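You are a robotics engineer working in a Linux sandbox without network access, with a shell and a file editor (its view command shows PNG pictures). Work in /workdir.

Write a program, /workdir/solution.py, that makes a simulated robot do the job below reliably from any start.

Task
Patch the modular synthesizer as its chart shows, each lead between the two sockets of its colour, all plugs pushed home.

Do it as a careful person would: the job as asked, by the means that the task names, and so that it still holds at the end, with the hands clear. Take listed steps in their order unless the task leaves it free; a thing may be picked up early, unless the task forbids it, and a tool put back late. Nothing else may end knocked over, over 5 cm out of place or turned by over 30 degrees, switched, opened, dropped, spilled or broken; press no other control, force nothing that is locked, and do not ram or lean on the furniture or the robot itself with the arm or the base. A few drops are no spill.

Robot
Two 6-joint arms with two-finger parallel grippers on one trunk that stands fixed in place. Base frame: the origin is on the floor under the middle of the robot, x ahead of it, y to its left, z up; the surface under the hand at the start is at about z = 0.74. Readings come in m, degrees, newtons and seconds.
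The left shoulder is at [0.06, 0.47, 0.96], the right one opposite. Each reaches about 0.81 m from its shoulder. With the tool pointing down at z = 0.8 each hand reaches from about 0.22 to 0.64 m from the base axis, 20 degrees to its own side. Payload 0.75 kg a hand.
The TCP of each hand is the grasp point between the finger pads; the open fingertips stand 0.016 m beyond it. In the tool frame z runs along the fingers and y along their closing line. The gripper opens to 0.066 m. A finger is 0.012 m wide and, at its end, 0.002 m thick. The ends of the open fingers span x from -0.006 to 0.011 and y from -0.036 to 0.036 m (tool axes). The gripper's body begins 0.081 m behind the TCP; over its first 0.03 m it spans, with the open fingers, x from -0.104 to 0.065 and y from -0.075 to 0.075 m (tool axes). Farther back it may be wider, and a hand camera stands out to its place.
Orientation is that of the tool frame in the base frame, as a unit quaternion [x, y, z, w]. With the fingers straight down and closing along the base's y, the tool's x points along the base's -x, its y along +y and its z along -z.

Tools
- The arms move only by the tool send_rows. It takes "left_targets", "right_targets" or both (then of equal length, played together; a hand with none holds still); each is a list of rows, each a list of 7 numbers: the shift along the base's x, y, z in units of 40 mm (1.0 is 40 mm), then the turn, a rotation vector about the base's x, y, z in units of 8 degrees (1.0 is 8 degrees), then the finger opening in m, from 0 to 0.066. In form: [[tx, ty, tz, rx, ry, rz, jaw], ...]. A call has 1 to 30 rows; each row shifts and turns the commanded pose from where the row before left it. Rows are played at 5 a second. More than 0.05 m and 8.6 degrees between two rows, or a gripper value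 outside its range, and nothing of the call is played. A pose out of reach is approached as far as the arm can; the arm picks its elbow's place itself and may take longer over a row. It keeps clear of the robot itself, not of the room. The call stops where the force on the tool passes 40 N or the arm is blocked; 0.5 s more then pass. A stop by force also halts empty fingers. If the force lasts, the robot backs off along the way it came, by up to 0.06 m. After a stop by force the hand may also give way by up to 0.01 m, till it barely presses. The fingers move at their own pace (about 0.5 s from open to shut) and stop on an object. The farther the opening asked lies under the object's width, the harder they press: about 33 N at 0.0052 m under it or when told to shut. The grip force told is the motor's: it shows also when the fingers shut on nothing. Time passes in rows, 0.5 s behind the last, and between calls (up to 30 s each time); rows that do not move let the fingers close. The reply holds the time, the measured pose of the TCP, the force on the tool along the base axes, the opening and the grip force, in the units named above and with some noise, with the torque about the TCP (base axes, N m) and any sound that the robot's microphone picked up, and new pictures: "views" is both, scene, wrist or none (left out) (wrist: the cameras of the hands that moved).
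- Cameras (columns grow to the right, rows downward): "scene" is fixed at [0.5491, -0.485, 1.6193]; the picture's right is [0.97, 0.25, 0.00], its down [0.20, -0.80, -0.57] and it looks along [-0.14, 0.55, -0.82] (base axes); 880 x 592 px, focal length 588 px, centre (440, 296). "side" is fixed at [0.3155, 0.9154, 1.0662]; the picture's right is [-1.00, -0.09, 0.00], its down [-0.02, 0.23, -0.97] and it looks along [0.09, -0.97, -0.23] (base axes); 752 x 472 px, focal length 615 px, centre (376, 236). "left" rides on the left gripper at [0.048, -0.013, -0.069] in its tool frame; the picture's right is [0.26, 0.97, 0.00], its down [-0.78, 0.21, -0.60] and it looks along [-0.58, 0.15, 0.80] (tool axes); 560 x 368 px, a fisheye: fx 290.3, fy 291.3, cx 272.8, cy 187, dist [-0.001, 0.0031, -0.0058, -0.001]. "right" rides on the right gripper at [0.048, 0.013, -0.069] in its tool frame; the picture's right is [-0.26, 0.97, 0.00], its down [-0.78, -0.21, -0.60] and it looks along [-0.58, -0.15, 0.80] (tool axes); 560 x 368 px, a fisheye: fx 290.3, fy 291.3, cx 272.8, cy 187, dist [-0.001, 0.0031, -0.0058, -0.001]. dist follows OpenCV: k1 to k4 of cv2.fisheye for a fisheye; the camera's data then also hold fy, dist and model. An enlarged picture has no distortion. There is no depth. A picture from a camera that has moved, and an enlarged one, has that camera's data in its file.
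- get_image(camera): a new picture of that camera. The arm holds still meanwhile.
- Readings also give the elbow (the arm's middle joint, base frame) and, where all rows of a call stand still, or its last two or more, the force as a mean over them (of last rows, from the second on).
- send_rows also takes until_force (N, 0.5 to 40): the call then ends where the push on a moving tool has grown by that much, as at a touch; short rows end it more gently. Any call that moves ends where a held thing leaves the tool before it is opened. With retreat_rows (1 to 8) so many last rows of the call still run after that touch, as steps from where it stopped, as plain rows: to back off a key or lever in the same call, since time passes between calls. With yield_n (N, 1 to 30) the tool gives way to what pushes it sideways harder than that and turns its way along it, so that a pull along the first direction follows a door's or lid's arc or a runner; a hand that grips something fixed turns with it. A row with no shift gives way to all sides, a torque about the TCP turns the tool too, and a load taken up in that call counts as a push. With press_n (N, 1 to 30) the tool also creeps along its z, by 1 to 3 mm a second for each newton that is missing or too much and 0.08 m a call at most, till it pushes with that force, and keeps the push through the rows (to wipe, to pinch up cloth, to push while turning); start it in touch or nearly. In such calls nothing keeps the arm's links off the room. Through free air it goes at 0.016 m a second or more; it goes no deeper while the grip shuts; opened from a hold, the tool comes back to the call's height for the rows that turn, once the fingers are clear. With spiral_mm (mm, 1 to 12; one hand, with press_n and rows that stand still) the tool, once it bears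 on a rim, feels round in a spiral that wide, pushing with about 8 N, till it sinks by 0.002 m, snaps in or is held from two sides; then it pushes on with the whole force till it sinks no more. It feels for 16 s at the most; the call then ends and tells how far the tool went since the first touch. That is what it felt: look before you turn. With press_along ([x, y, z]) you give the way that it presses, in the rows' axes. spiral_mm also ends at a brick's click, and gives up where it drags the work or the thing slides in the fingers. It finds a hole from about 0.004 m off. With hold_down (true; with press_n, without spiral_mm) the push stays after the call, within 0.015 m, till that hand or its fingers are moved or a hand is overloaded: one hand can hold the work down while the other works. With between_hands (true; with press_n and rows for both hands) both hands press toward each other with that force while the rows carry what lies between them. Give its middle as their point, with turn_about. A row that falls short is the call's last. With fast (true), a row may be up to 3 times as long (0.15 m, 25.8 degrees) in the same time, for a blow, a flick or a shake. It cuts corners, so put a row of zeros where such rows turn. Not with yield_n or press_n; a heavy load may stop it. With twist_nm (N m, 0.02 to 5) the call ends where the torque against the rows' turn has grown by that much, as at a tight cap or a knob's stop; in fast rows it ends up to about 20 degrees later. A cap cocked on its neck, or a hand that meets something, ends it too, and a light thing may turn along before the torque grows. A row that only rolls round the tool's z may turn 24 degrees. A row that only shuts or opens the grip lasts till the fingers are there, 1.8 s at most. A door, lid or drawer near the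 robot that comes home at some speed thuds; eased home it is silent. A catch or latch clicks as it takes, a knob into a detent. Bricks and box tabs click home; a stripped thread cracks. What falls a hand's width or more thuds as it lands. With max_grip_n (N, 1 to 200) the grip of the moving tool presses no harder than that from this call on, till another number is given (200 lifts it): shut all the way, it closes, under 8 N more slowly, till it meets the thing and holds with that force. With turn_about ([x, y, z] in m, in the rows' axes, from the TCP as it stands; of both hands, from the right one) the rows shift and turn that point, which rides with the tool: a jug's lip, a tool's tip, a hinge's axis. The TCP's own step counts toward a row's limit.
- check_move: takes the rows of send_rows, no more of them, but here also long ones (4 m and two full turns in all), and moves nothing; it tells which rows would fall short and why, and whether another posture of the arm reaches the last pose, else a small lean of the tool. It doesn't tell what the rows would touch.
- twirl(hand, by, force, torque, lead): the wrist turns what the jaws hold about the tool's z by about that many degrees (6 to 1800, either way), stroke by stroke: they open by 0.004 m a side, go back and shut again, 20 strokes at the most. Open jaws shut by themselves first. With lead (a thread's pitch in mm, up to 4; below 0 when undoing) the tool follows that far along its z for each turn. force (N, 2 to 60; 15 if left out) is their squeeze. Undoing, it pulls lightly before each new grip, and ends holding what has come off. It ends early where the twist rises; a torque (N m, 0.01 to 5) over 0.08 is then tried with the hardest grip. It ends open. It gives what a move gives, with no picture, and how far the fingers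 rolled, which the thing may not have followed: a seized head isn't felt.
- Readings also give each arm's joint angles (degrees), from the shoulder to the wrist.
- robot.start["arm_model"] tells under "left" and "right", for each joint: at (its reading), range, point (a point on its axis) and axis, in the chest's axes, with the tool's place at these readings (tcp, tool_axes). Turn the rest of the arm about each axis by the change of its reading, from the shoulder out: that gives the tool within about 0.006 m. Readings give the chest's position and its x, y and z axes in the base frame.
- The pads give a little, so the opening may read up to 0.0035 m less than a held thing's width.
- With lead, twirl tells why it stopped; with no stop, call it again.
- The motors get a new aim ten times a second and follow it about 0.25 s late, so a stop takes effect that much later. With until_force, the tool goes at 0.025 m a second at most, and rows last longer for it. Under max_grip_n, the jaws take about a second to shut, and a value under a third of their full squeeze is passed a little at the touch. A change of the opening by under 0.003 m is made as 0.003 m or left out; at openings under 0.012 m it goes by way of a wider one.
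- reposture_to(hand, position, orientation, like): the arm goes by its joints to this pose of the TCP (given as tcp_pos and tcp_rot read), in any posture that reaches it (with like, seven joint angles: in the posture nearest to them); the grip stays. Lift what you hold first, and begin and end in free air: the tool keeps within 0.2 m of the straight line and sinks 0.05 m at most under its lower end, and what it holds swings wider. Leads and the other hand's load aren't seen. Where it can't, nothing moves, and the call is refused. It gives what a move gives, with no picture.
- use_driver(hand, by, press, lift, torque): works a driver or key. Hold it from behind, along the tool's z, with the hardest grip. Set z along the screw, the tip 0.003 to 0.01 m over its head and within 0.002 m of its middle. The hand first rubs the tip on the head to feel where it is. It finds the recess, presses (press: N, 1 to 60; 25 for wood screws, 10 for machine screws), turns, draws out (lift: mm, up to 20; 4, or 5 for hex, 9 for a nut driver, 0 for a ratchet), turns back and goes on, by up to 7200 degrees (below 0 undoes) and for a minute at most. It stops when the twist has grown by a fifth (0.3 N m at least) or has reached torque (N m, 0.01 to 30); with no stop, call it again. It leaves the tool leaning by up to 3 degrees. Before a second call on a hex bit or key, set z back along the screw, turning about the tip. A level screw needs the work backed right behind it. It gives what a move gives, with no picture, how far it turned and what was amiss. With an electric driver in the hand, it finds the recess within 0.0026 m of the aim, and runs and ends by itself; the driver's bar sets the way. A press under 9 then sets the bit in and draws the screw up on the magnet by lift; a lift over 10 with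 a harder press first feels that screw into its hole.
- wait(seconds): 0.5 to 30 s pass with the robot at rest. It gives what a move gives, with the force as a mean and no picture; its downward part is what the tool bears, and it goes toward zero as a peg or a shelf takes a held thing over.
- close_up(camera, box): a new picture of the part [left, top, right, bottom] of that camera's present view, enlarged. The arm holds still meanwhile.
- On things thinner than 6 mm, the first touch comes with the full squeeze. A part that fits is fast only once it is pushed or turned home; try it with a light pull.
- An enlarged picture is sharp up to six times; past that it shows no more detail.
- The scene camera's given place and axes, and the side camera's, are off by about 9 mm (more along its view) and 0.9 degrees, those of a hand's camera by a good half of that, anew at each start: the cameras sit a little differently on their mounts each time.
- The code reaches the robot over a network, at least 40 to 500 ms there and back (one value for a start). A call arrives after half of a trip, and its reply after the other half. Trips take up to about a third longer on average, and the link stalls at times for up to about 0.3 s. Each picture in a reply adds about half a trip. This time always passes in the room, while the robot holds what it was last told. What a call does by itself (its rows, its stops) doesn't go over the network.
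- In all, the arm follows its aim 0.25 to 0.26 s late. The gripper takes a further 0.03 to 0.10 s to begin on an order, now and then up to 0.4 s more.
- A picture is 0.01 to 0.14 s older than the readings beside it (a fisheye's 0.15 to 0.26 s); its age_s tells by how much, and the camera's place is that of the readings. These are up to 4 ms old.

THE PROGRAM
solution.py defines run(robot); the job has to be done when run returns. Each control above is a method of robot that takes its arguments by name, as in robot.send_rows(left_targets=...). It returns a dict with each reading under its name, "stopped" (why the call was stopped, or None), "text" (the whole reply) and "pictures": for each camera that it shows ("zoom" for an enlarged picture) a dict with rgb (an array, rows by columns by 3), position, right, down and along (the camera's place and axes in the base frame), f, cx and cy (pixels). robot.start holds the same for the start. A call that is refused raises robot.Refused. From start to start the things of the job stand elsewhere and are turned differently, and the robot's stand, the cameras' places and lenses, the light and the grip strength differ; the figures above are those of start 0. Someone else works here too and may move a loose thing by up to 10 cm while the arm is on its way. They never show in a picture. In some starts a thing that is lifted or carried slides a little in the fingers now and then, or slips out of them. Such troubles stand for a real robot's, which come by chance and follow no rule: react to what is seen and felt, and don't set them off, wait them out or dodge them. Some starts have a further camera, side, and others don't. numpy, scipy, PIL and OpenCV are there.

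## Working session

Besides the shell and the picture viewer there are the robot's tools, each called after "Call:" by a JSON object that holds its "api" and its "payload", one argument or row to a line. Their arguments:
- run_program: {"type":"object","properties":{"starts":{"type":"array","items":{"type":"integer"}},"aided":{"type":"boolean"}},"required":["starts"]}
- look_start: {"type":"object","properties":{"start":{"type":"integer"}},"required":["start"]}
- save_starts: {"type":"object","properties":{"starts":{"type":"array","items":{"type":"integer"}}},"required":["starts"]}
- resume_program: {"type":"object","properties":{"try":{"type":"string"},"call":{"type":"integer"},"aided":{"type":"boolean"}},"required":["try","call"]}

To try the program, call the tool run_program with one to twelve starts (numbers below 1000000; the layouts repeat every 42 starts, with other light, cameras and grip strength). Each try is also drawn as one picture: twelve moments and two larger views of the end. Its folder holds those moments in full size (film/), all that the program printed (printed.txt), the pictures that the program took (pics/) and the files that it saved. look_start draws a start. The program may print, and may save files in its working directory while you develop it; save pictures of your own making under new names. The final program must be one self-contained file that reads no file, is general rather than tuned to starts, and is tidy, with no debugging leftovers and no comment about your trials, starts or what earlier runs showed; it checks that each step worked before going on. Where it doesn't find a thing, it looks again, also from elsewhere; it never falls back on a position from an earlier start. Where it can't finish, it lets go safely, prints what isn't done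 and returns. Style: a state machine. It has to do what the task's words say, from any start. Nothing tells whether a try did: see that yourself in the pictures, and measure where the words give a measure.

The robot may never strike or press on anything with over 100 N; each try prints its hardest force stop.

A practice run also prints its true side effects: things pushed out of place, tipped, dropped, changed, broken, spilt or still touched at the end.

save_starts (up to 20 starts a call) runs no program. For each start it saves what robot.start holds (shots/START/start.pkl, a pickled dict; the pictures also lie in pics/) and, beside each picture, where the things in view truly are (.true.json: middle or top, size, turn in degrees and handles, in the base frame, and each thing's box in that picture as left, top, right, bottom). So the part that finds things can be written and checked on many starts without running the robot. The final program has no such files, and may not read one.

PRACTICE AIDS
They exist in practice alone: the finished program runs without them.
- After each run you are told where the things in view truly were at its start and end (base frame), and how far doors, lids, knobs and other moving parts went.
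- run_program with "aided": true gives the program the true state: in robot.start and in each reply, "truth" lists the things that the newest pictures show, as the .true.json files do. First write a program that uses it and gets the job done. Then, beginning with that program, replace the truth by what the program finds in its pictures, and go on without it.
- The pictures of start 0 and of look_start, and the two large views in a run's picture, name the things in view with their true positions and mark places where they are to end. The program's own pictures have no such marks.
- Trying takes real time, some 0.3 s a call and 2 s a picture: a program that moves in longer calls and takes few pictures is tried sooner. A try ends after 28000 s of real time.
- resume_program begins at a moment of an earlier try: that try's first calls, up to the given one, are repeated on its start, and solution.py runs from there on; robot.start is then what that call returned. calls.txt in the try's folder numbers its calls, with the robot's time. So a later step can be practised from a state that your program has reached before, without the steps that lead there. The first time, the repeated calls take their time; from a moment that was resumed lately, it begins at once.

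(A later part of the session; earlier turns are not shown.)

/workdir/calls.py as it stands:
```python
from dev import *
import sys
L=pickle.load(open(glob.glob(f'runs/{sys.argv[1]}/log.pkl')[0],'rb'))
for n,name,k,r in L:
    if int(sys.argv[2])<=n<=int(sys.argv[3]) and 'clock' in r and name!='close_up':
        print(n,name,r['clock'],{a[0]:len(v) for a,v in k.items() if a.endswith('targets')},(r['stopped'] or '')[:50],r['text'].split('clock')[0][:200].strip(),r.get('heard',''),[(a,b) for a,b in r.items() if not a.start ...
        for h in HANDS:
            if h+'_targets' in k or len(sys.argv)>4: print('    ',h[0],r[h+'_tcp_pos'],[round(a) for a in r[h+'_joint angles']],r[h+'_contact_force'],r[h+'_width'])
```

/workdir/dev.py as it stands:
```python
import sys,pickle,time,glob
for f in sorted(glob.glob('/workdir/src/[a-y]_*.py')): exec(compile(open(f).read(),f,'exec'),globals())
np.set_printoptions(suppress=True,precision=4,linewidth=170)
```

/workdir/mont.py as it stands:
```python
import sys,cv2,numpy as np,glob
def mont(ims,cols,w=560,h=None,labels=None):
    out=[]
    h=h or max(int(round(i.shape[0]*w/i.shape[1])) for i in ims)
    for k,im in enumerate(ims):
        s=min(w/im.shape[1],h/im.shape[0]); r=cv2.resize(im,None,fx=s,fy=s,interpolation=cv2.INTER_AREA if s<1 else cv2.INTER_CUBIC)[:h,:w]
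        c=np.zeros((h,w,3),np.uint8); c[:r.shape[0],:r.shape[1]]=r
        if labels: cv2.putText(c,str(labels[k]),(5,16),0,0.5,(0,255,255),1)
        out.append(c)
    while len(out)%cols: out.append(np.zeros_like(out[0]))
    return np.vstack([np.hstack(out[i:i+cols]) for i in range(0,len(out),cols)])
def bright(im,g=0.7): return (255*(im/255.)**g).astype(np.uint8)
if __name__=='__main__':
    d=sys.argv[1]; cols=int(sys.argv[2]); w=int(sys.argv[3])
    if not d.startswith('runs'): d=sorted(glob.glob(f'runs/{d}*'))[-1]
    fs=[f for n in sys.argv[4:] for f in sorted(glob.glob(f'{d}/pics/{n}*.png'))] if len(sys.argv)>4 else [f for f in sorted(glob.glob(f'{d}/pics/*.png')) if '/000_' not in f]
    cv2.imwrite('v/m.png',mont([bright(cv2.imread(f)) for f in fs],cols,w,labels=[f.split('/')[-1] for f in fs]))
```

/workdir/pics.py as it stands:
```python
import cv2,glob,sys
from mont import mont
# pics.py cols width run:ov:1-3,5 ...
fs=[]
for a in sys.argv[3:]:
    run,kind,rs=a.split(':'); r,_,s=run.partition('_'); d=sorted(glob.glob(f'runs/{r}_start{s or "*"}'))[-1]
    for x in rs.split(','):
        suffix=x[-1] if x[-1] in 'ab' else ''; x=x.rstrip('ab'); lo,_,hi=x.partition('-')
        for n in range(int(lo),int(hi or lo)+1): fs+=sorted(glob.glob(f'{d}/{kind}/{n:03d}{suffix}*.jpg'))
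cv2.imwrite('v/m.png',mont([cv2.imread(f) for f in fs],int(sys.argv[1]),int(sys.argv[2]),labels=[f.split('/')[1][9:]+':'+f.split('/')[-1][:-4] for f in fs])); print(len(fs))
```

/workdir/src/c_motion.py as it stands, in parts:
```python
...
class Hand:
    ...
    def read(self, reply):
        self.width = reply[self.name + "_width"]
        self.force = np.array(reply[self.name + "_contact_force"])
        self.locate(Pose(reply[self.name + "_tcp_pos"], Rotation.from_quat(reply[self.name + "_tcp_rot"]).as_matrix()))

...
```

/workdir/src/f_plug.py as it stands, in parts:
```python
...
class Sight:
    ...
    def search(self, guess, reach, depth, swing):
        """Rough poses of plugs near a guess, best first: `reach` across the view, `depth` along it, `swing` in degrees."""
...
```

Call:
{"api": "run_program", "payload": {
  "starts": [0,1,2,3]
}}

```text
start 0: the program ran to its end; ended at 1286 s after 836 calls; force stops 1, the hardest at 45 N; side effects: none; picture: runs/025_start0/film.png
truly, at the start (base frame, m): red synthesizer lead middle [0.281, 0.341, 0.743]; red synthesizer plug middle [0.272, 0.24, 0.747], turned 42.0 degrees; red synthesizer plug middle [0.312, 0.244, 0.747], turned 159.0 degrees; yellow synthesizer lead middle [0.265, -0.291, 0.743]; yellow synthesizer plug middle [0.253, -0.19, 0.747], turned 121.0 degrees; yellow synthesizer plug middle [0.293, -0.193, 0.747], turned 51.0 degrees; blue synthesizer lead middle [0.392, 0.373, 0.743]; blue synthesizer plug middle [0.359, 0.276, 0.747], turned 27.0 degrees; blue synthesizer plug middle [0.398, 0.271, 0.747], turned 144.0 degrees; white synthesizer lead middle [0.434, -0.294, 0.743]; white synthesizer plug middle [0.406, -0.196, 0.747], turned 131.0 degrees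; white synthesizer plug middle [0.446, -0.193, 0.747], turned 60.0 degrees; purple synthesizer lead middle [0.454, 0.357, 0.743]; purple synthesizer plug middle [0.446, 0.255, 0.747], turned 42.0 degrees; purple synthesizer plug middle [0.486, 0.26, 0.747], turned 159.0 degrees; orange synthesizer lead middle [0.517, -0.295, 0.743]
truly, at the end (base frame, m): red synthesizer lead middle [0.409, 0.12, 0.877]; red synthesizer plug middle [0.451, 0.125, 0.821], turned 78.0 degrees; red synthesizer plug middle [0.397, 0.074, 0.821], turned 139.0 degrees; yellow synthesizer lead middle [0.381, 0.099, 0.912]; yellow synthesizer plug middle [0.345, 0.075, 0.821], turned -179.0 degrees; yellow synthesizer plug middle [0.398, 0.127, 0.821], turned 66.0 degrees; blue synthesizer lead middle [0.362, 0.076, 0.904]; blue synthesizer plug middle [0.347, 0.13, 0.821], turned 73.0 degrees; blue synthesizer plug middle [0.343, 0.022, 0.821], turned 143.0 degrees; white synthesizer lead middle [0.422, 0.034, 0.85]; white synthesizer plug middle [0.449, 0.072, 0.821], turned 113.0 degrees; white synthesizer plug middle [0.393, -0.034, 0.821], turned -157.0 degrees; purple synthesizer lead middle [0.392, -0.004, 0.906]; purple synthesizer plug middle [0.446, 0.017, 0.821], turned -175.0 degrees; purple synthesizer plug middle [0.341, -0.032, 0.821], turned -106.0 degrees; orange synthesizer lead middle [0.384, -0.032, 0.896]
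pick: stopped in row 1 (right hand): the force on the tool passed its limit at 45 N (the readings are from after the stop); the commanded pose is now the measured one
catch: the left hand missed the pin
hand_back: the right hand missed the pin
push_home: the plug is not home
seated 14 setbacks 4

start 1: the program ran to its end; ended at 305 s after 142 calls; force stops 0; side effects: sy white b is still touched; sy white lead is still touched; picture: runs/025_start1/film.png
truly, at the start (base frame, m): red synthesizer lead middle [0.255, 0.236, 0.745]; red synthesizer plug middle [0.224, 0.136, 0.747], turned 172.0 degrees; red synthesizer plug middle [0.261, 0.138, 0.747], turned -157.0 degrees; yellow synthesizer lead middle [0.246, -0.41, 0.743]; yellow synthesizer plug middle [0.26, -0.308, 0.747], turned 107.0 degrees; yellow synthesizer plug middle [0.298, -0.322, 0.747], turned 36.0 degrees; blue synthesizer lead middle [0.301, 0.239, 0.744]; blue synthesizer plug middle [0.307, 0.138, 0.747], turned 16.0 degrees; blue synthesizer plug middle [0.337, 0.145, 0.747], turned 10.0 degrees; white synthesizer lead middle [0.381, -0.405, 0.743]; white synthesizer plug middle [0.349, -0.308, 0.747], turned 133.0 degrees; white synthesizer plug middle [0.389, -0.304, 0.747], turned 62.0 degrees; purple synthesizer lead middle [0.398, 0.233, 0.743]; purple synthesizer plug middle [0.395, 0.131, 0.747], turned 45.0 degrees; purple synthesizer plug middle [0.434, 0.138, 0.747], turned 161.0 degrees; orange synthesizer lead middle [0.445, -0.401, 0.743]
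truly, at the end (base frame, m): red synthesizer lead middle [0.255, 0.236, 0.745]; red synthesizer plug middle [0.224, 0.136, 0.747], turned 172.0 degrees; red synthesizer plug middle [0.261, 0.138, 0.747], turned -157.0 degrees; yellow synthesizer lead middle [0.246, -0.41, 0.743]; yellow synthesizer plug middle [0.26, -0.308, 0.747], turned 107.0 degrees; yellow synthesizer plug middle [0.298, -0.322, 0.747], turned 36.0 degrees; blue synthesizer lead middle [0.301, 0.239, 0.744]; blue synthesizer plug middle [0.307, 0.138, 0.747], turned 16.0 degrees; blue synthesizer plug middle [0.337, 0.145, 0.747], turned 10.0 degrees; white synthesizer lead middle [0.375, -0.056, 1.064]; white synthesizer plug middle [0.378, -0.03, 0.899], turned -13.0 degrees; white synthesizer plug middle [0.431, -0.072, 1.19], turned 77.0 degrees; purple synthesizer lead middle [0.398, 0.233, 0.743]; purple synthesizer plug middle [0.395, 0.131, 0.747], turned 45.0 degrees; purple synthesizer plug middle [0.434, 0.138, 0.747], turned 161.0 degrees; orange synthesizer lead middle [0.445, -0.401, 0.743]
hand_over: the white plug is not where it was expected
hand_over: the white plug is not where it was expected
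hand_over: the white plug is not where it was expected
hand_over: the white plug is not where it was expected
hand_over: the white plug is not where it was expected
catch: the white plug is not where it was expected
catch: the white plug is not where it was expected
catch: the white plug is not where it was expected
catch: the white plug is not where it was expected
seated 0 setbacks 9

start 2: the program ran to its end; ended at 622 s after 382 calls; force stops 2, the hardest at 40 N; side effects: none; picture: runs/025_start2/film.png
truly, at the start (base frame, m): red synthesizer lead middle [0.345, 0.183, 0.743]; red synthesizer plug middle [0.301, 0.091, 0.747], turned 21.0 degrees; red synthesizer plug middle [0.339, 0.081, 0.747], turned 138.0 degrees; yellow synthesizer lead middle [0.304, -0.289, 0.743]; yellow synthesizer plug middle [0.301, -0.187, 0.747], turned 116.0 degrees; yellow synthesizer plug middle [0.34, -0.194, 0.747], turned 46.0 degrees; blue synthesizer lead middle [0.406, 0.322, 0.743]; blue synthesizer plug middle [0.394, 0.221, 0.747], turned 40.0 degrees; blue synthesizer plug middle [0.434, 0.224, 0.747], turned 157.0 degrees; white synthesizer lead middle [0.469, -0.394, 0.743]; white synthesizer plug middle [0.447, -0.294, 0.747], turned 127.0 degrees; white synthesizer plug middle [0.487, -0.293, 0.747], turned 56.0 degrees; purple synthesizer lead middle [0.532, 0.326, 0.743]; purple synthesizer plug middle [0.495, 0.231, 0.747], turned 26.0 degrees; purple synthesizer plug middle [0.534, 0.224, 0.747], turned 143.0 degrees; orange synthesizer lead middle [0.569, -0.353, 0.743]
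truly, at the end (base frame, m): red synthesizer lead middle [0.345, 0.183, 0.743]; red synthesizer plug middle [0.301, 0.091, 0.747], turned 21.0 degrees; red synthesizer plug middle [0.339, 0.081, 0.747], turned 138.0 degrees; yellow synthesizer lead middle [0.304, -0.289, 0.743]; yellow synthesizer plug middle [0.301, -0.187, 0.747], turned 116.0 degrees; yellow synthesizer plug middle [0.34, -0.194, 0.747], turned 46.0 degrees; blue synthesizer lead middle [0.406, 0.322, 0.743]; blue synthesizer plug middle [0.394, 0.221, 0.747], turned 40.0 degrees; blue synthesizer plug middle [0.434, 0.224, 0.747], turned 157.0 degrees; white synthesizer lead middle [0.469, -0.394, 0.743]; white synthesizer plug middle [0.447, -0.294, 0.747], turned 127.0 degrees; white synthesizer plug middle [0.487, -0.293, 0.747], turned 56.0 degrees; purple synthesizer lead middle [0.473, -0.085, 0.907]; purple synthesizer plug middle [0.521, -0.042, 0.821], turned -176.0 degrees; purple synthesizer plug middle [0.42, -0.1, 0.821], turned 17.0 degrees; orange synthesizer lead middle [0.435, -0.108, 0.894]
pick: the white plug is not where it was expected
pick: the white plug is not where it was expected
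pick: stopped in row 3 (left hand): the force on the tool passed its limit at 40 N (the readings are from after the stop); the commanded pose is now the measured one
pick: the white plug is not where it was expected
pick: stopped in row 1 (left hand): the force on the tool passed its limit at 40 N (the readings are from after the stop); the commanded pose is now the measured one
pick: the white plug is not where it was expected
catch: the left hand missed the pin
catch: the left hand missed the pin
push_home: the plug is not home
seated 3 setbacks 9

start 3: the program ran to its end; ended at 208 s after 134 calls; force stops 0; side effects: sy white b is still touched; picture: runs/025_start3/film.png
truly, at the start (base frame, m): red synthesizer lead middle [0.316, 0.3, 0.743]; red synthesizer plug middle [0.283, 0.204, 0.747], turned 27.0 degrees; red synthesizer plug middle [0.322, 0.198, 0.747], turned 144.0 degrees; yellow synthesizer lead middle [0.359, -0.34, 0.743]; yellow synthesizer plug middle [0.308, -0.251, 0.747], turned 145.0 degrees; yellow synthesizer plug middle [0.346, -0.239, 0.747], turned 74.0 degrees; blue synthesizer lead middle [0.404, 0.286, 0.743]; blue synthesizer plug middle [0.377, 0.188, 0.747], turned 32.0 degrees; blue synthesizer plug middle [0.417, 0.185, 0.747], turned 148.0 degrees; white synthesizer lead middle [0.435, -0.386, 0.743]; white synthesizer plug middle [0.415, -0.286, 0.747], turned 126.0 degrees; white synthesizer plug middle [0.455, -0.286, 0.747], turned 56.0 degrees; purple synthesizer lead middle [0.543, 0.288, 0.743]; purple synthesizer plug middle [0.497, 0.197, 0.747], turned 20.0 degrees; purple synthesizer plug middle [0.536, 0.186, 0.747], turned 137.0 degrees; orange synthesizer lead middle [0.644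, -0.331, 0.743]
truly, at the end (base frame, m): red synthesizer lead middle [0.316, 0.3, 0.743]; red synthesizer plug middle [0.283, 0.204, 0.747], turned 27.0 degrees; red synthesizer plug middle [0.322, 0.198, 0.747], turned 144.0 degrees; yellow synthesizer lead middle [0.359, -0.34, 0.743]; yellow synthesizer plug middle [0.308, -0.251, 0.747], turned 145.0 degrees; yellow synthesizer plug middle [0.346, -0.239, 0.747], turned 74.0 degrees; blue synthesizer lead middle [0.404, 0.286, 0.743]; blue synthesizer plug middle [0.377, 0.188, 0.747], turned 32.0 degrees; blue synthesizer plug middle [0.417, 0.185, 0.747], turned 148.0 degrees; white synthesizer lead middle [0.359, 0.158, 1.049]; white synthesizer plug middle [0.352, 0.144, 0.889], turned 131.0 degrees; white synthesizer plug middle [0.304, 0.149, 1.102], turned 20.0 degrees; purple synthesizer lead middle [0.543, 0.288, 0.743]; purple synthesizer plug middle [0.497, 0.197, 0.747], turned 20.0 degrees; purple synthesizer plug middle [0.536, 0.186, 0.747], turned 137.0 degrees; orange synthesizer lead middle [0.644, -0.331, 0.743]
hand_over: the white plug is not where it was expected
hand_over: the white plug is not where it was expected
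hand_over: the white plug is not where it was expected
hand_over: the white plug is not where it was expected
hand_over: the white plug is not where it was expected
hand_over: the white plug is not where it was expected
hand_over: the white plug is not where it was expected
hand_over: the white plug is not where it was expected
hand_over: the white plug is not where it was expected
seated 0 setbacks 9
```

```bash
cd /workdir; cat fake.out | cut -c1-250; cut -c1-130 runs/025_start1/notes.txt | head -70; ls runs/025_start0/film
```

```text
2 [ 0.39 -0.07] 14 86s 
3 [ 0.36 -0.08] 14 107s 
4 [ 0.5  -0.04] 14 91s 
5 [0.48 0.01] 14 101s    purple lbarrel>l catch:2 20@-33 32@-45 
6 [ 0.44 -0.07] 14 87s 
7 [0.45 0.02] 14 101s    orange rpin>l 42@-21 pass:4 21@-45     red lbarrel>l catch:2 00@-51 11@-18     yellow rpin>l 12@-53 pass:10 01@-57 
8 [0.4  0.04] 14 95s 
9 [ 0.49 -0.07] 14 98s    blue lpin>r 02@6 pass:7 22@17
10 [ 0.5  -0.09] 14 93s 
11 [ 0.37 -0.04] 14 87s 
12 [0.39 0.03] 14 83s    white rpin>l catch:2 31@-57 10@-49 
13 [0.49 0.02] 14 91s    blue lbarrel>l 22@9 pass:6 02@-67
14 [ 0.48 -0.06] 14 87s    blue lpin>r 02@7 pass:8 22@16
15 [0.46 0.01] 14 91s    red lbarrel>l !!catch:the right hand cannot reach its aim 00@-31 11@-29 
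0 calibrate  t=0 real=0
     0 lens [-2.4 0.5 10.2] 0.52 [1.7 1.5 1.4]
     0 lens [7.1 -1.5 2.3] 0.53 [1.4 1.3 1.3]
15 survey  t=21 real=16
     0 overview 15 [367 -102 793]
     0 view right 0 15 15
     0 view right -45 20 15
     0 view right 45 20 15
     0 view right 0 40 15
     0 view left 0 15 15
     0 view left -45 20 15
     0 view left 45 20 15
     0 view left 0 40 15
     0 survey [365 -77.7 816] 4.9 [-0.88 -0.59 0.60 0.02 0.22 -0.05] [1.7 -0.4 -0.2 -3.1 -1.9 -1.2]
36 read_chart  t=84 real=65
36 pick white t=84 real=66
     7 lying
     9 lying [397 -294 746 96.0 80.7] [357 -299 746 94.2 78.9] [703 -98.1 747 50.6 51.0] [433 -118 746 -88.5 48.2]
     9 pick right pin 0.0 inserter left ((3, 1), (1, 0))
    10 take 55.0 [-0.1 -2.7 -52.5] 1.0
    11 take 18.0 [-0.3 0.9 -17.2] 0.2
    12 take 0.0 [-0.1 1.9 -1.0] 0.5
    12 width 4.8
51 hand_over white t=120 real=107
    13 held right [22.2 -0.2 8.3] -88.4 0.89 4.8
    13 pass 0.0 [270 62.6 1110] [-0.54 -0.12 -0.83]
    14 seen off by [1.3 6.0 -0.5] 2.5
!! 57 hand_over: the white plug is not where it was expected
59 recover white t=136 real=136
61 hand_over white t=141 real=138
    17 held right [21.7 -0.4 9.6] -85.9 0.73 4.8
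    17 pass 0.0 [413 175 1109] [-0.00 0.38 -0.92]
    18 seen off by [-1.2 5.1 -1.1] -0.3
!! 66 hand_over: the white plug is not where it was expected
68 recover white t=153 real=159
70 hand_over white t=159 real=162
    21 held right [22.4 -0.2 8.8] -83.6 0.85 4.8
    21 pass 0.0 [353 169 1071] [-0.40 0.14 -0.91]
    22 seen off by [-0.4 5.5 -0.6] -2.1
!! 75 hand_over: the white plug is not where it was expected
77 recover white t=166 real=180
79 hand_over white t=172 real=186
    25 held right [22.1 -0.4 9.2] -84.5 0.68 4.8
    25 pass 0.0 [329 165 1108] [-0.39 0.14 -0.91]
    26 seen off by [0.2 4.8 0.2] -1.4
!! 84 hand_over: the white plug is not where it was expected
86 recover white t=177 real=200
88 hand_over white t=182 real=203
    29 held right [21.9 -0.4 9.4] -85.6 0.75 4.8
    29 pass 0.0 [302 164 1130] [-0.43 0.18 -0.88]
    30 seen off by [0.1 4.8 0.1] -0.5
!! 93 hand_over: the white plug is not where it was expected
95 recover white t=193 real=226
97 hand_over white t=199 real=232
    33 held right [21.9 -0.3 9.4] -85.4 0.60 4.8
    33 pass 0.0 [440 -71.2 1185] [0.98 -0.02 0.18]
    34 seen off by [1.5 7.0 0.5] -0.9
    35 take 20.0 [1.9 -0.7 -19.6] 0.8
    36 take 0.0 [3.2 -2.8 0.2] 1.5
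    37 take 0.0 [-2.1 1.4 0.7] 0.9
    38 take 0.0 [-1.7 -0.8 0.7] 0.3
    38 width 12.6
    39 held left [15.9 0.1 20.9] 32.2 0.72 12.6
114 catch white t=234 real=295
    39 catch 0.0 [0.00 0.00 0.00] [367 -61.9 902]
!! 119 catch: the white plug is not where it was expected
121 recover white t=259 real=338
123 catch white t=265 real=344
    41 catch 0.0 [0.00 0.00 0.00] [367 -60.1 906]
!! 126 catch: the white plug is not where it was expected
00_0s.png
01_46s.png
02_93s.png
03_137s.png
04_197s.png
05_288s.png
06_458s.png
07_632s.png
08_822s.png
09_963s.png
10_1125s.png
11_1286s.png
```

View /workdir/runs/025_start0/film.png

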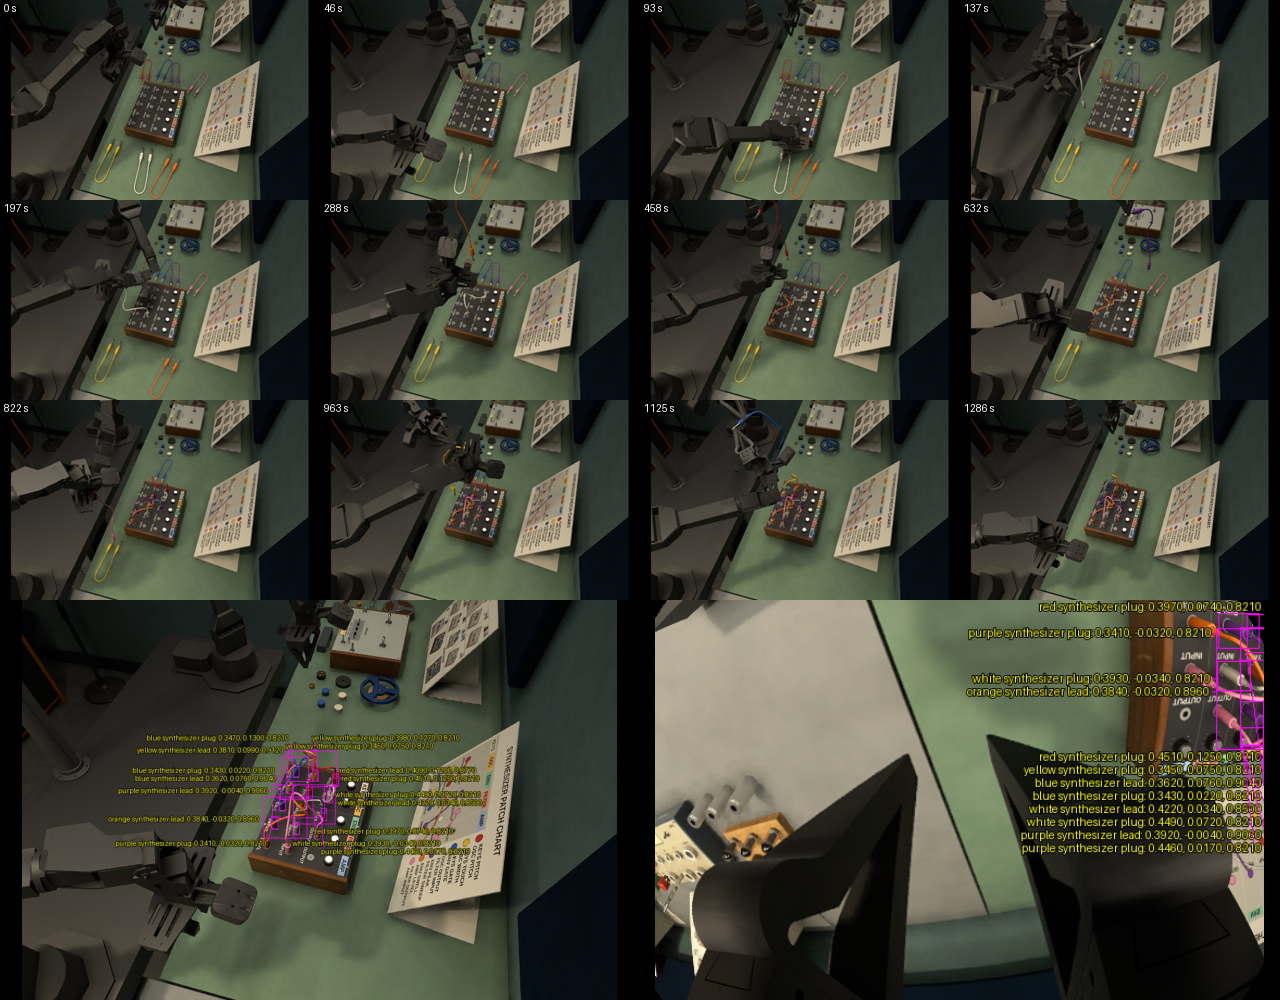

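```bash
cd /workdir && grep -A0 -n '!!' runs/025_start[23]/notes.txt | cut -c1-120; grep -B7 '!!' runs/025_start2/notes.txt | cut -c1-160 | head -70; python pics.py 5 320 025_1:ov:14,15,19,23,40,42 025_3:ov:12-20
```

```text
runs/025_start2/notes.txt:94:!! 143 pick: the white plug is not where it was expected
--
runs/025_start2/notes.txt:104:!! 159 pick: the white plug is not where it was expected
--
runs/025_start2/notes.txt:114:!! 175 pick: stopped in row 3 (left hand): the force on the tool passed its limit at 40 N 
--
runs/025_start2/notes.txt:124:!! 194 pick: the white plug is not where it was expected
--
runs/025_start2/notes.txt:137:!! 218 pick: stopped in row 1 (left hand): the force on the tool passed its limit at 40 N 
--
runs/025_start2/notes.txt:147:!! 237 pick: the white plug is not where it was expected
--
runs/025_start2/notes.txt:184:!! 297 catch: the left hand missed the pin
--
runs/025_start2/notes.txt:192:!! 309 catch: the left hand missed the pin
--
runs/025_start2/notes.txt:251:!! 380 push_home: the plug is not home
--
runs/025_start3/notes.txt:28:!! 57 hand_over: the white plug is not where it was expected
--
runs/025_start3/notes.txt:34:!! 66 hand_over: the white plug is not where it was expected
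--
runs/025_start3/notes.txt:40:!! 75 hand_over: the white plug is not where it was expected
--
runs/025_start3/notes.txt:46:!! 84 hand_over: the white plug is not where it was expected
--
runs/025_start3/notes.txt:52:!! 93 hand_over: the white plug is not where it was expected
--
runs/025_start3/notes.txt:58:!! 102 hand_over: the white plug is not where it was expected
--
runs/025_start3/notes.txt:64:!! 111 hand_over: the white plug is not where it was expected
--
runs/025_start3/notes.txt:71:!! 123 hand_over: the white plug is not where it was expected
--
runs/025_start3/notes.txt:77:!! 132 hand_over: the white plug is not where it was expected
    37 climb 0 [-0.18 -0.20 0.04]
130 pick white t=222 real=307
    42 lying
    46 lying [484 -284 745 93.5 82.7] [443 -286 745 93.3 78.9]
    46 pick right barrel 0.0 inserter right ((1, 0), (3, 1))
    47 take 55.0 [-0.1 0.7 -50.6] 2.8
    48 take 18.0 [0.9 1.9 -15.7] 0.2
!! 143 pick: the white plug is not where it was expected
--
    50 climb 0 [0.25 0.45 0.62]
    50 climb 0 [-1.8 -0.6 -0.3]
150 pick white t=256 real=340
    53 lying [443 -286 745 93.5 76.2] [484 -285 746 92.9 73.5]
    53 pick right barrel 0.0 inserter right ((1, 0), (3, 1))
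    54 take 55.0 [-1.2 -1.4 -52.5] 3.1
    55 take 18.0 [2.0 0.9 -16.8] 0.2
!! 159 pick: the white plug is not where it was expected
--
    57 climb 0 [-0.06 -0.17 0.56]
    57 climb 0 [0.09 -0.05 0.64]
166 pick pink t=279 real=363
    60 lying [706 185 744 -56.2 92.2] [671 162 744 -56.6 88.8]
    60 pick left barrel 7.6 inserter right ((3, 0), (4, 1))
    61 take 55.0 [-0.1 -0.8 -46.9] 1.1
    62 take 18.0 [2.0 -0.5 -17.7] 0.4
!! 175 pick: stopped in row 3 (left hand): the force on the tool passed its limit at 40 N (the readings are from after the stop); the commanded pose is now the 
--
    63 climb 0 [-0.07 0.80 0.11]
    63 climb 0 [-1.6 0.5 -0.8]
184 pick white t=310 real=389
    66 lying [486 -285 745 89.6 73.5] [446 -286 746 89.1 72.1] [402 -73.2 743 88.4 53.1]
    66 pick right barrel 0.0 inserter right ((1, 0), (3, 1))
    67 take 55.0 [-1.6 -1.3 -49.7] 3.3
    68 take 18.0 [0.8 1.6 -17.5] 0.6
!! 194 pick: the white plug is not where it was expected
--
    73 lying [706 185 744 -56.2 93.7] [671 162 744 -58.3 88.2]
    73 pick left barrel 7.4 inserter right ((3, 0), (4, 1))
    74 take 55.0 [-1.3 -0.4 -46.4] 1.8
    75 take 18.0 [1.2 -1.4 -17.2] 0.5
    76 take 0.0 [-2.3 5.3 -4.9] 1.2
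    77 take 0.0 [-2.5 5.4 -4.7] 0.9
    78 take 0.0 [-3.2 5.8 -4.4] 0.8
!! 218 pick: stopped in row 1 (left hand): the force on the tool passed its limit at 40 N (the readings are from after the stop); the commanded pose is now the 
--
    79 climb 0 [-2.3 1.2 -1.0]
    79 climb 0 [-0.39 1.04 -0.22]
227 pick white t=374 real=449
    82 lying [443 -286 745 93.5 75.8]
    82 pick right barrel 0.0 inserter right ((1, 0), (3, 1))
    83 take 55.0 [-1.9 -0.6 -52.5] 2.3
    84 take 18.0 [1.2 1.8 -17.9] 1.7
!! 237 pick: the white plug is not where it was expected
--
   105 held right [10.2 -0.3 25.6] 27.4 0.63 12.6
289 catch orange t=477 real=602
   105 catch 0.0 [0.00 0.00 0.00] [339 -46.7 919]
   106 hanging off by [14.1 -9.5 -2.3] [0.07 -0.09 -0.99]
   107 take 40.0 [-0.1 -1.8 -35.0] 1.5
   108 take 0.0 [1.7 -2.2 1.5] 0.2
   108 width 2.5
!! 297 catch: the left hand missed the pin
299 recover orange t=495 real=629
301 catch orange t=498 real=632
   109 catch 0.0 [0.00 0.00 0.00] [339 -46.3 917]
   110 hanging off by [14.4 -7.3 -3.1] [0.07 -0.09 -0.99]
   111 take 40.0 [-1.0 -1.4 -37.3] 0.8
   112 take 0.0 [1.4 -1.0 1.0] 0.5
   112 width 2.4
!! 309 catch: the left hand missed the pin
14
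```

View /workdir/v/m.png

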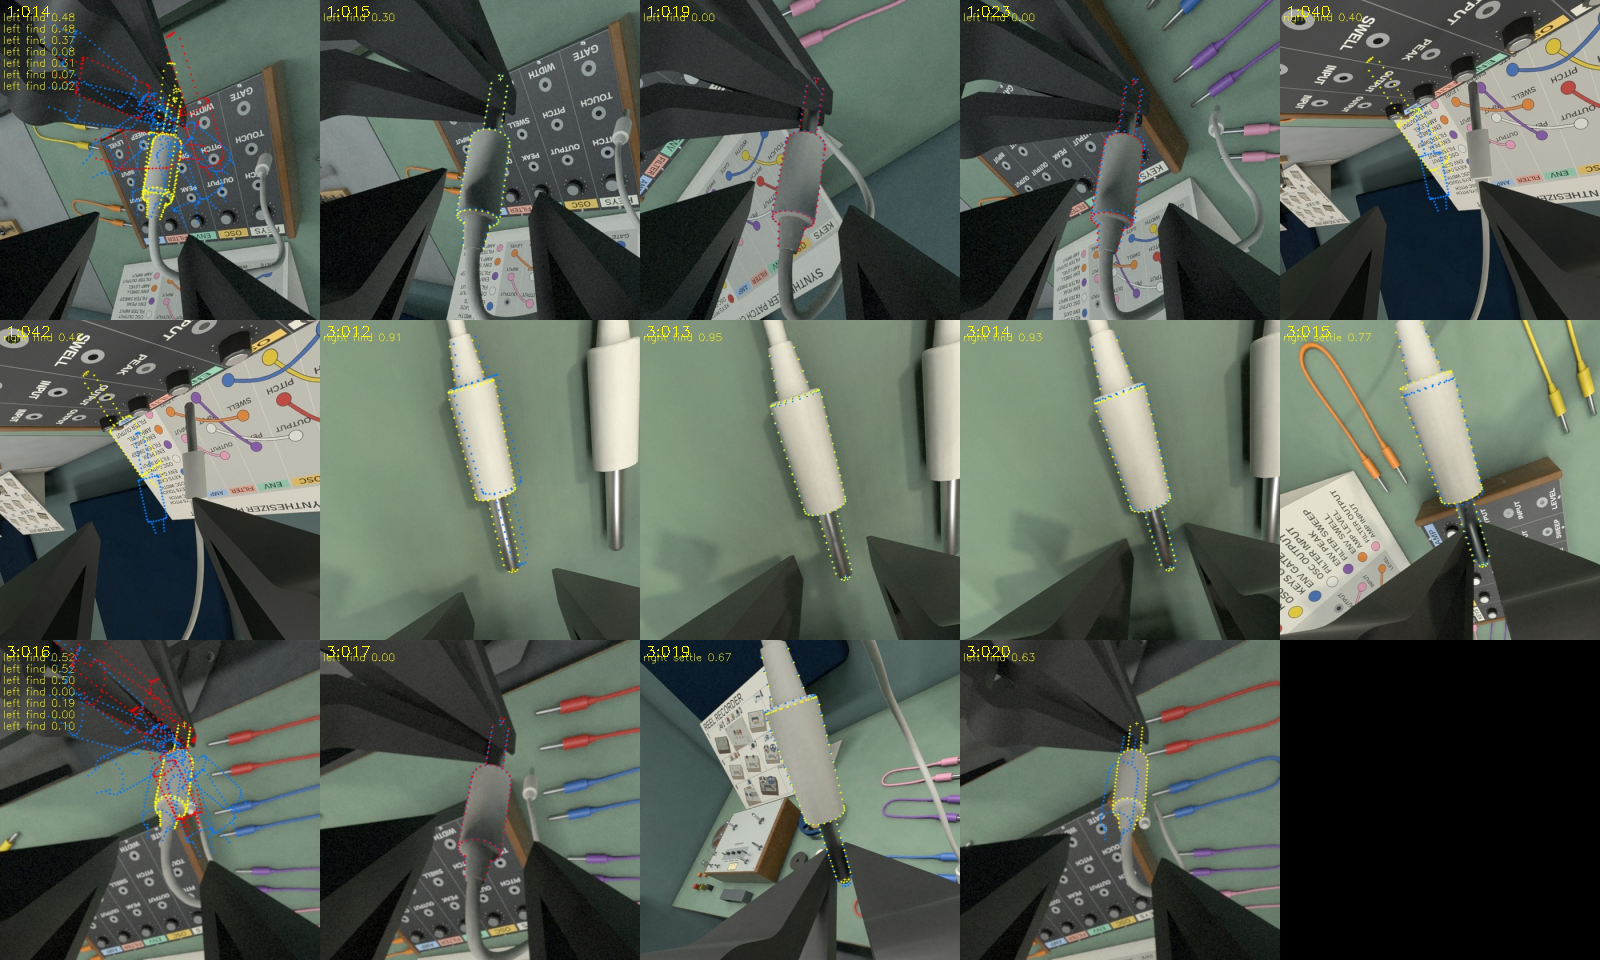

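```bash
cd /workdir && python - <<'E'
import re,glob
rows=[]
for f in sorted(glob.glob('runs/02[25]_start*/notes.txt')):
    L=open(f).read().split('\n'); st=''
    for i,l in enumerate(L):
        if l and l[0].isdigit(): st=l.split()[1]
        if ' width ' in l:
            w=float(l.split()[-1]); v=[float(x) for x in re.search(r'\[(.*?)\]',L[i-1]).group(1).split()]
            if w<9: rows.append((st,v[2],w,v[0],f[5:15]))
for st in('pick','catch','hand_back'): print(st,' '.join(f'{z:+.1f}/{x:+.1f}:{w}' for s,z,w,x,f in sorted(rows) if s==st))
E
grep -B22 -A12 '!!.*not home' runs/025_start0/notes.txt | cut -c1-110; grep -B14 '!!.*not home' runs/025_start2/notes.txt | cut -c1-110; grep -B5 '!!.*stopped' runs/025_start0/notes.txt | cut -c1-110; ls runs/025_start2/pk | tr '\n' ' '
```

```text
pick -4.0/-1.2:5.1 -2.1/-0.4:4.7 -1.8/+1.4:4.8 -1.6/-0.6:4.8 -1.0/-0.1:4.8 -0.9/+0.3:4.7 -0.3/+1.2:4.8 -0.1/+0.4:4.8 +0.1/-0.3:4.7 +0.3/+1.5:4.7 +1.7/+0.6:4.7
catch -189.0/-93.9:0.0 -7.9/+0.3:4.8 -2.2/+0.5:4.7 -1.9/+0.7:4.8 -1.4/+0.2:4.8 -0.9/-0.8:4.8 -0.6/+1.8:4.7 -0.1/+4.1:4.7 +0.0/+0.5:4.7 +0.1/+1.1:4.7 +0.5/+0.8:4.4 +1.0/+1.4:2.4 +1.0/+1.9:4.7 +1.2/+0.4:4.7 +1.2/+1.6:4.7 +1.5/+1.7:2.5 +1.6/+6.4:5.1 +1.7/+1.2:3.1 +8.7/-3.1:2.6
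hand_back -0.8/-1.2:4.8 -0.6/-0.3:4.7 -0.4/-0.9:5.1 -0.0/-0.8:4.7 +1.1/+0.6:3.4 +1.8/+0.8:3.1
   281 take 0.0 [1.16 0.09 0.20] 0.4
   281 width 12.5
   282 held left [10.3 0.3 23.8] 22.9 0.66 12.5
790 insert blue t=1227 real=2088
   282 insert (0, 2) 0.0 heading -72.3 [-212 -63.8 96.0]
   283 held left [10.1 0.3 24.6] 23.2 0.60 12.5
793 find_hole blue t=1236 real=2101
   284 held left [9.9 0.3 24.9] 23.3 0.48 12.5
   284 tip [-2.2 -0.3 13.8] rings 0.8 panel [0.5 -0.1 3.4]
   285 held left [9.8 0.3 25.0] 23.2 0.53 12.5
   285 tip [1.3 0.3 8.4] rings 0.7 panel [0.2 0.1 4.3]
   286 held left [9.7 0.3 25.1] 23.1 0.46 12.5
   286 tip [0.4 -0.5 -4.0] rings 0.0 panel [0.2 0.1 4.3]
   287 held left [9.5 0.4 25.5] 23.0 0.38 12.5
   287 tip [0.6 -1.2 -13.6] rings 0.0 panel [0.2 0.1 4.3]
801 push_home blue t=1243 real=2113
   287 push 15 [0.4 -0.2 12.9] 0
   287 push 20 [0.5 -0.2 10.8] 0
   287 push 20 [0.8 -0.3 10.7] 0
   287 push 24 [0.7 -0.4 10.2] 0
   287 push 27 [0.7 -0.4 9.7] 0
   288 after [0.5 -1.1 10.2] 0.91
!! 810 push_home: the plug is not home
812 recover blue t=1255 real=2133
816 regrip blue t=1260 real=2136
   291 take 0.0 [2.3 -2.0 1.7] 0.4
   292 take 0.0 [0.2 1.5 -0.2] 0.3
   292 width 12.5
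822 push_home blue t=1265 real=2143
   292 push 15 [0.2 -0.3 9.1] 0
   292 push 20 [0.1 0.3 5.9] 0
   292 push 20 [-0.0 -0.1 1.7] 0
   292 push 24 [0.3 -0.0 -1.4] 1
   293 after [0.5 -0.7 -1.3] 0.80
   293 climb 0 [-1.8 -0.5 -0.2]
   131 tip [-0.7 -3.6 16.9] rings 2.5 panel [-0.2 2.0 1.5]
   132 held right [10.1 -0.3 25.0] 23.5 0.56 12.6
   132 tip [-0.1 0.2 8.9] rings 2.1 panel [-0.1 2.0 2.0]
   133 held right [10.2 -0.3 25.0] 23.9 0.48 12.6
   133 tip [-0.8 -0.7 -6.2] rings 1.0 panel [-0.5 2.0 2.4]
   134 held right [10.1 -0.2 25.3] 24.2 0.42 12.6
   134 tip [-0.1 0.1 -15.9] rings 0.6 panel [-1.0 1.7 3.3]
371 push_home orange t=608 real=844
   134 push 15 [-0.5 -0.4 11.3] 0
   134 push 20 [-0.6 -0.4 10.6] 0
   134 push 20 [-0.5 -0.4 10.4] 0
   134 push 24 [-0.5 -0.6 10.1] 0
   134 push 27 [-0.7 -0.7 3.9] 0
   135 after [-0.3 -0.3 4.1] 0.89
!! 380 push_home: the plug is not home
   133 take 55.0 [-2.0 5.0 -54.9] 1.1
   134 take 18.0 [0.4 0.5 -16.8] 0.7
   135 take 0.0 [0.6 0.8 -5.1] 3.3
   136 take 0.0 [-0.4 0.8 -4.9] 1.4
   137 take 0.0 [-1.9 0.2 -1.2] 4.4
!! 379 pick: stopped in row 1 (right hand): the force on the tool passed its limit at 45 N (the readings are f
026a.jpg 026b.jpg 038a.jpg 038b.jpg 050a.jpg 050b.jpg 057a.jpg 057b.jpg 063a.jpg 063b.jpg 070a.jpg 070b.jpg 079a.jpg 079b.jpg 086a.jpg 086b.jpg 109a.jpg 109b.jpg 113a.jpg 113b.jpg 124a.jpg 124b.jpg 136a.jpg 136b.jpg 
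```

```bash
cd /workdir && python calls.py 025_start0 801 808 | grep '^   ' | cut -c1-130; python calls.py 025_start0 823 827 | grep '^   '| cut -c1-130; python calls.py 025_start2 371 377 | grep '^   '| cut -c1-130; grep -h -A1 -E 'push [0-9]+ .* 1$' runs/025_start[02]/notes.txt | grep push | awk '{print $3}' | tr '\n' ' '; grep -B6 'take 0.0.*-189' runs/02[25]*/notes.txt | cut -c1-120; python pics.py 4 400 025_2:ov:61,62,76,78 025_2:pk:63,79 025_0:ov:135,137 025_0:pk:138
```

```text
     l [0.3456, 0.1299, 0.856] [46, 16, 0, 113, 19, 32, -40] [6.5, -8.1, 12.0] 0.0125
     l [0.3457, 0.1299, 0.8539] [46, 17, 0, 113, 19, 32, -40] [4.2, -5.5, 17.8] 0.0125
     l [0.3459, 0.1298, 0.8538] [46, 17, 0, 113, 19, 32, -40] [2.5, -3.6, 22.4] 0.0125
     l [0.3458, 0.1297, 0.8532] [46, 17, 0, 113, 19, 31, -41] [3.2, -3.6, 23.8] 0.0125
     l [0.3458, 0.1297, 0.8527] [46, 17, 0, 113, 19, 31, -41] [6.4, -6.1, 25.2] 0.0125
     l [0.3457, 0.1296, 0.8527] [46, 17, 0, 113, 19, 31, -40] [1.8, -2.5, 0.5] 0.0125
     l [0.3463, 0.1305, 0.8525] [46, 17, 0, 113, 19, 31, -40] [3.9, -4.0, -1.3] 0.0257
     l [0.3468, 0.1283, 0.8518] [46, 18, 0, 111, 18, 34, -40] [0.5, -2.0, 13.5] 0.0125
     l [0.3466, 0.1288, 0.8486] [46, 18, 0, 111, 18, 33, -40] [5.4, -6.7, 13.9] 0.0125
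     l [0.3465, 0.1284, 0.8444] [46, 19, 0, 112, 18, 32, -40] [6.2, -9.0, 15.0] 0.0125
     l [0.3467, 0.1285, 0.8413] [46, 19, 0, 112, 19, 32, -41] [2.1, -4.2, 18.8] 0.0125
     l [0.3468, 0.1283, 0.8413] [45, 19, 0, 112, 20, 32, -42] [4.5, -4.6, 0.9] 0.0125
     r [0.4217, -0.1565, 0.8541] [41, 21, 0, 106, 0, 30, 2] [2.5, 1.8, 13.0] 0.0126
     r [0.4216, -0.1566, 0.8534] [41, 21, 0, 107, 0, 30, 1] [0.2, 1.2, 19.4] 0.0126
     r [0.4217, -0.1566, 0.8532] [41, 21, 0, 106, 0, 30, 1] [1.0, 2.6, 20.4] 0.0126
     r [0.4217, -0.1568, 0.8529] [41, 21, 0, 107, 0, 30, 1] [1.6, 1.7, 23.9] 0.0126
     r [0.4216, -0.1568, 0.8467] [41, 22, 0, 107, 0, 29, 1] [8.0, 7.9, 18.7] 0.0126
     r [0.4215, -0.1566, 0.8466] [41, 22, 0, 107, 1, 29, 0] [1.5, 1.4, 0.0] 0.0126
20 20 20 27 27 20 20 20 20 20 24 24 24 24 27 20 20 12
```

View /workdir/v/m.png

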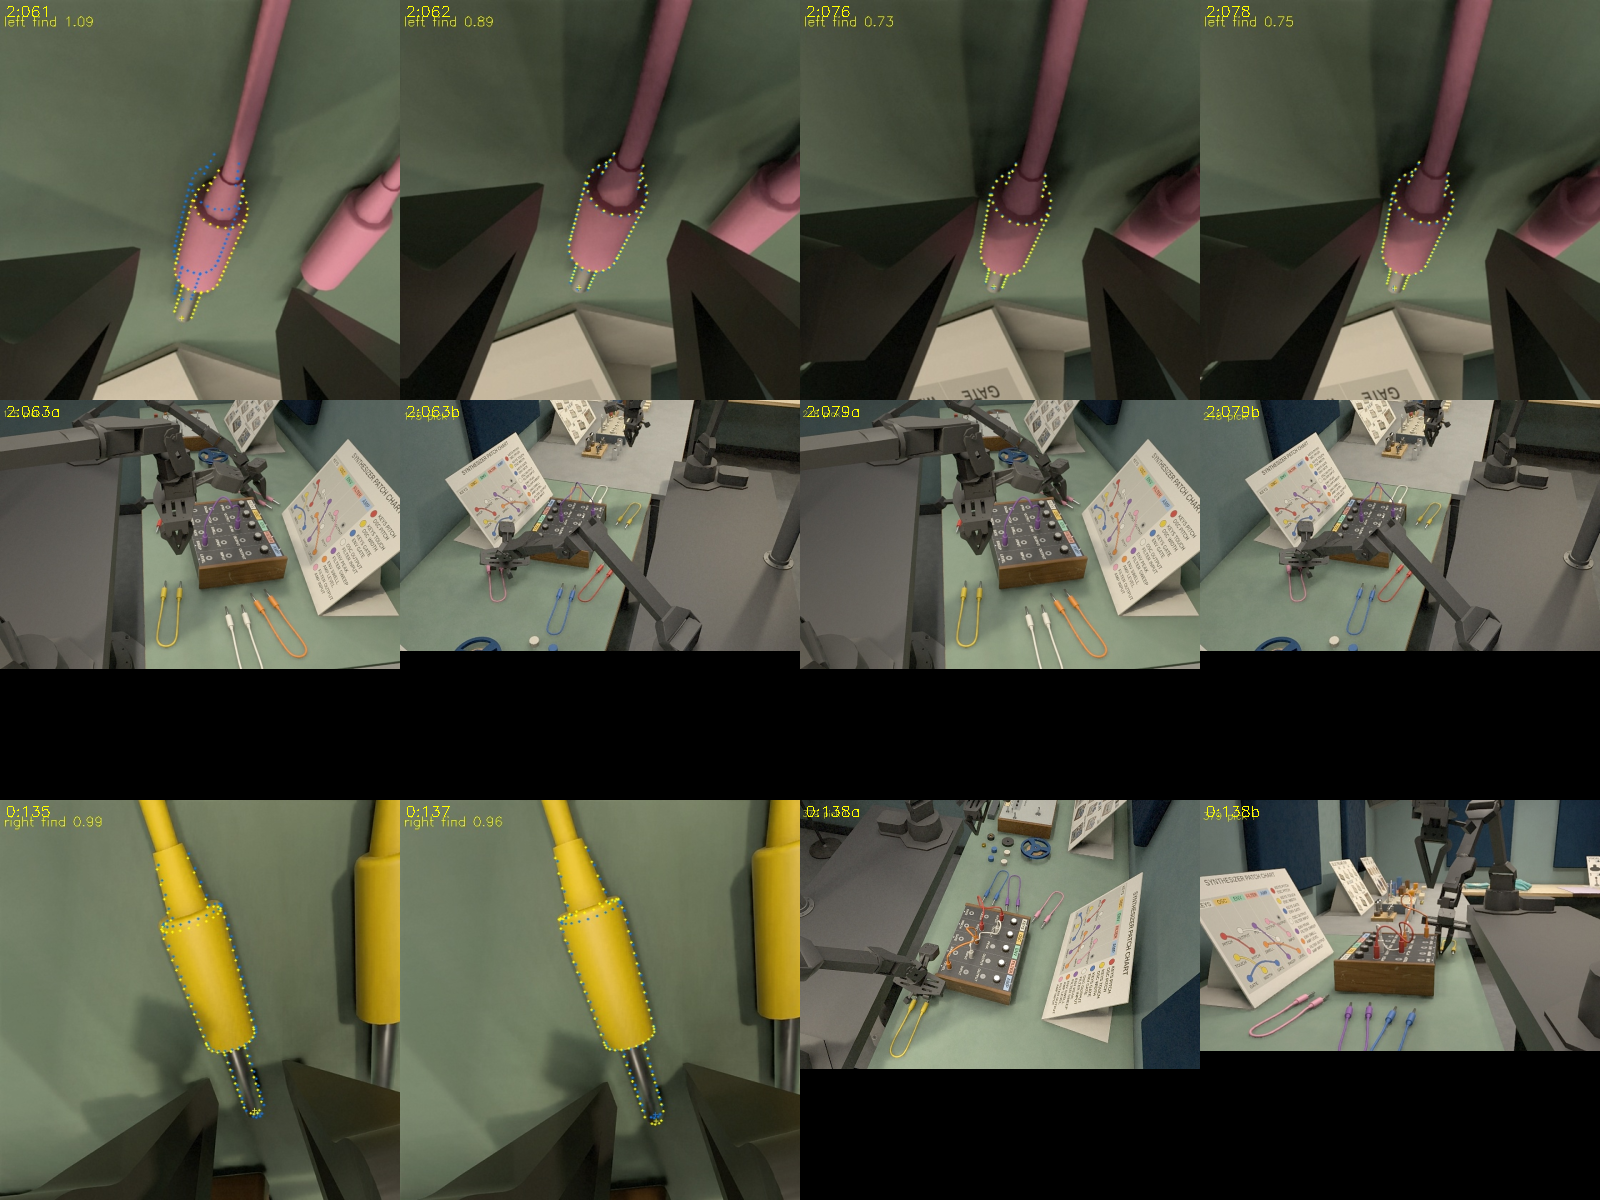

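```bash
cd /workdir && python calls.py 025_start0 369 380 | cut -c1-130;  python calls.py 025_start2 208 219 | grep '^   ' | cut -c1-130; grep -l 'take.*-189' runs/02[25]*/notes.txt
```

```text
369 send_rows 581.1 {'r': 3}    []
     r [0.2825, -0.1744, 0.8081] [54, 16, 0, 124, -3, 29, -31] [-2.0, -5.5, 4.7] 0.0238
371 send_rows 582.7 {'r': 4}    []
     r [0.292, -0.1715, 0.7718] [53, 22, 0, 123, -3, 23, -33] [-4.6, -4.3, 5.3] 0.0238
373 send_rows 584.3 {'r': 3}    []
     r [0.2944, -0.1688, 0.7586] [53, 25, 0, 122, -4, 23, -32] [-8.0, -11.3, 16.3] 0.0242
375 send_rows 585.7 {'r': 3}    []
     r [0.2952, -0.1682, 0.7585] [54, 26, 0, 120, -8, 27, -27] [-11.2, -15.8, 25.8] 0.0242
377 send_rows 587.2 {'r': 3}    []
     r [0.2955, -0.1679, 0.7585] [54, 26, 0, 119, -10, 28, -25] [-13.9, -16.9, 31.0] 0.0242
379 send_rows 588.3 {'r': 2} stopped in row 1 (right hand): the force on the to   [('stops so far', '1, the hardest at 45 N')]
     r [0.2938, -0.1626, 0.7575] [55, 27, 0, 118, -10, 28, -24] [1.6, -0.9, -1.0] 0.0047
     l [0.6301, 0.1835, 0.7957] [25, 48, 0, 76, 21, 17, -63] [-5.7, 2.5, 3.4] 0.0298
     l [0.6422, 0.1733, 0.7722] [25, 53, 0, 71, 20, 16, -60] [-13.4, 5.1, 6.0] 0.0298
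     l [0.6547, 0.1693, 0.7666] [25, 56, 0, 66, 20, 17, -60] [-19.3, 9.0, 13.1] 0.0299
     l [0.6552, 0.1688, 0.7666] [25, 56, 0, 66, 17, 18, -56] [-20.2, 11.1, 14.1] 0.0299
     l [0.6563, 0.1682, 0.7665] [25, 57, 0, 65, 16, 18, -56] [-18.9, 9.9, 14.9] 0.0299
     l [0.6563, 0.1656, 0.7653] [25, 57, 0, 65, 18, 18, -57] [8.3, -4.0, -1.7] 0.0173
runs/022_start2/notes.txt
```

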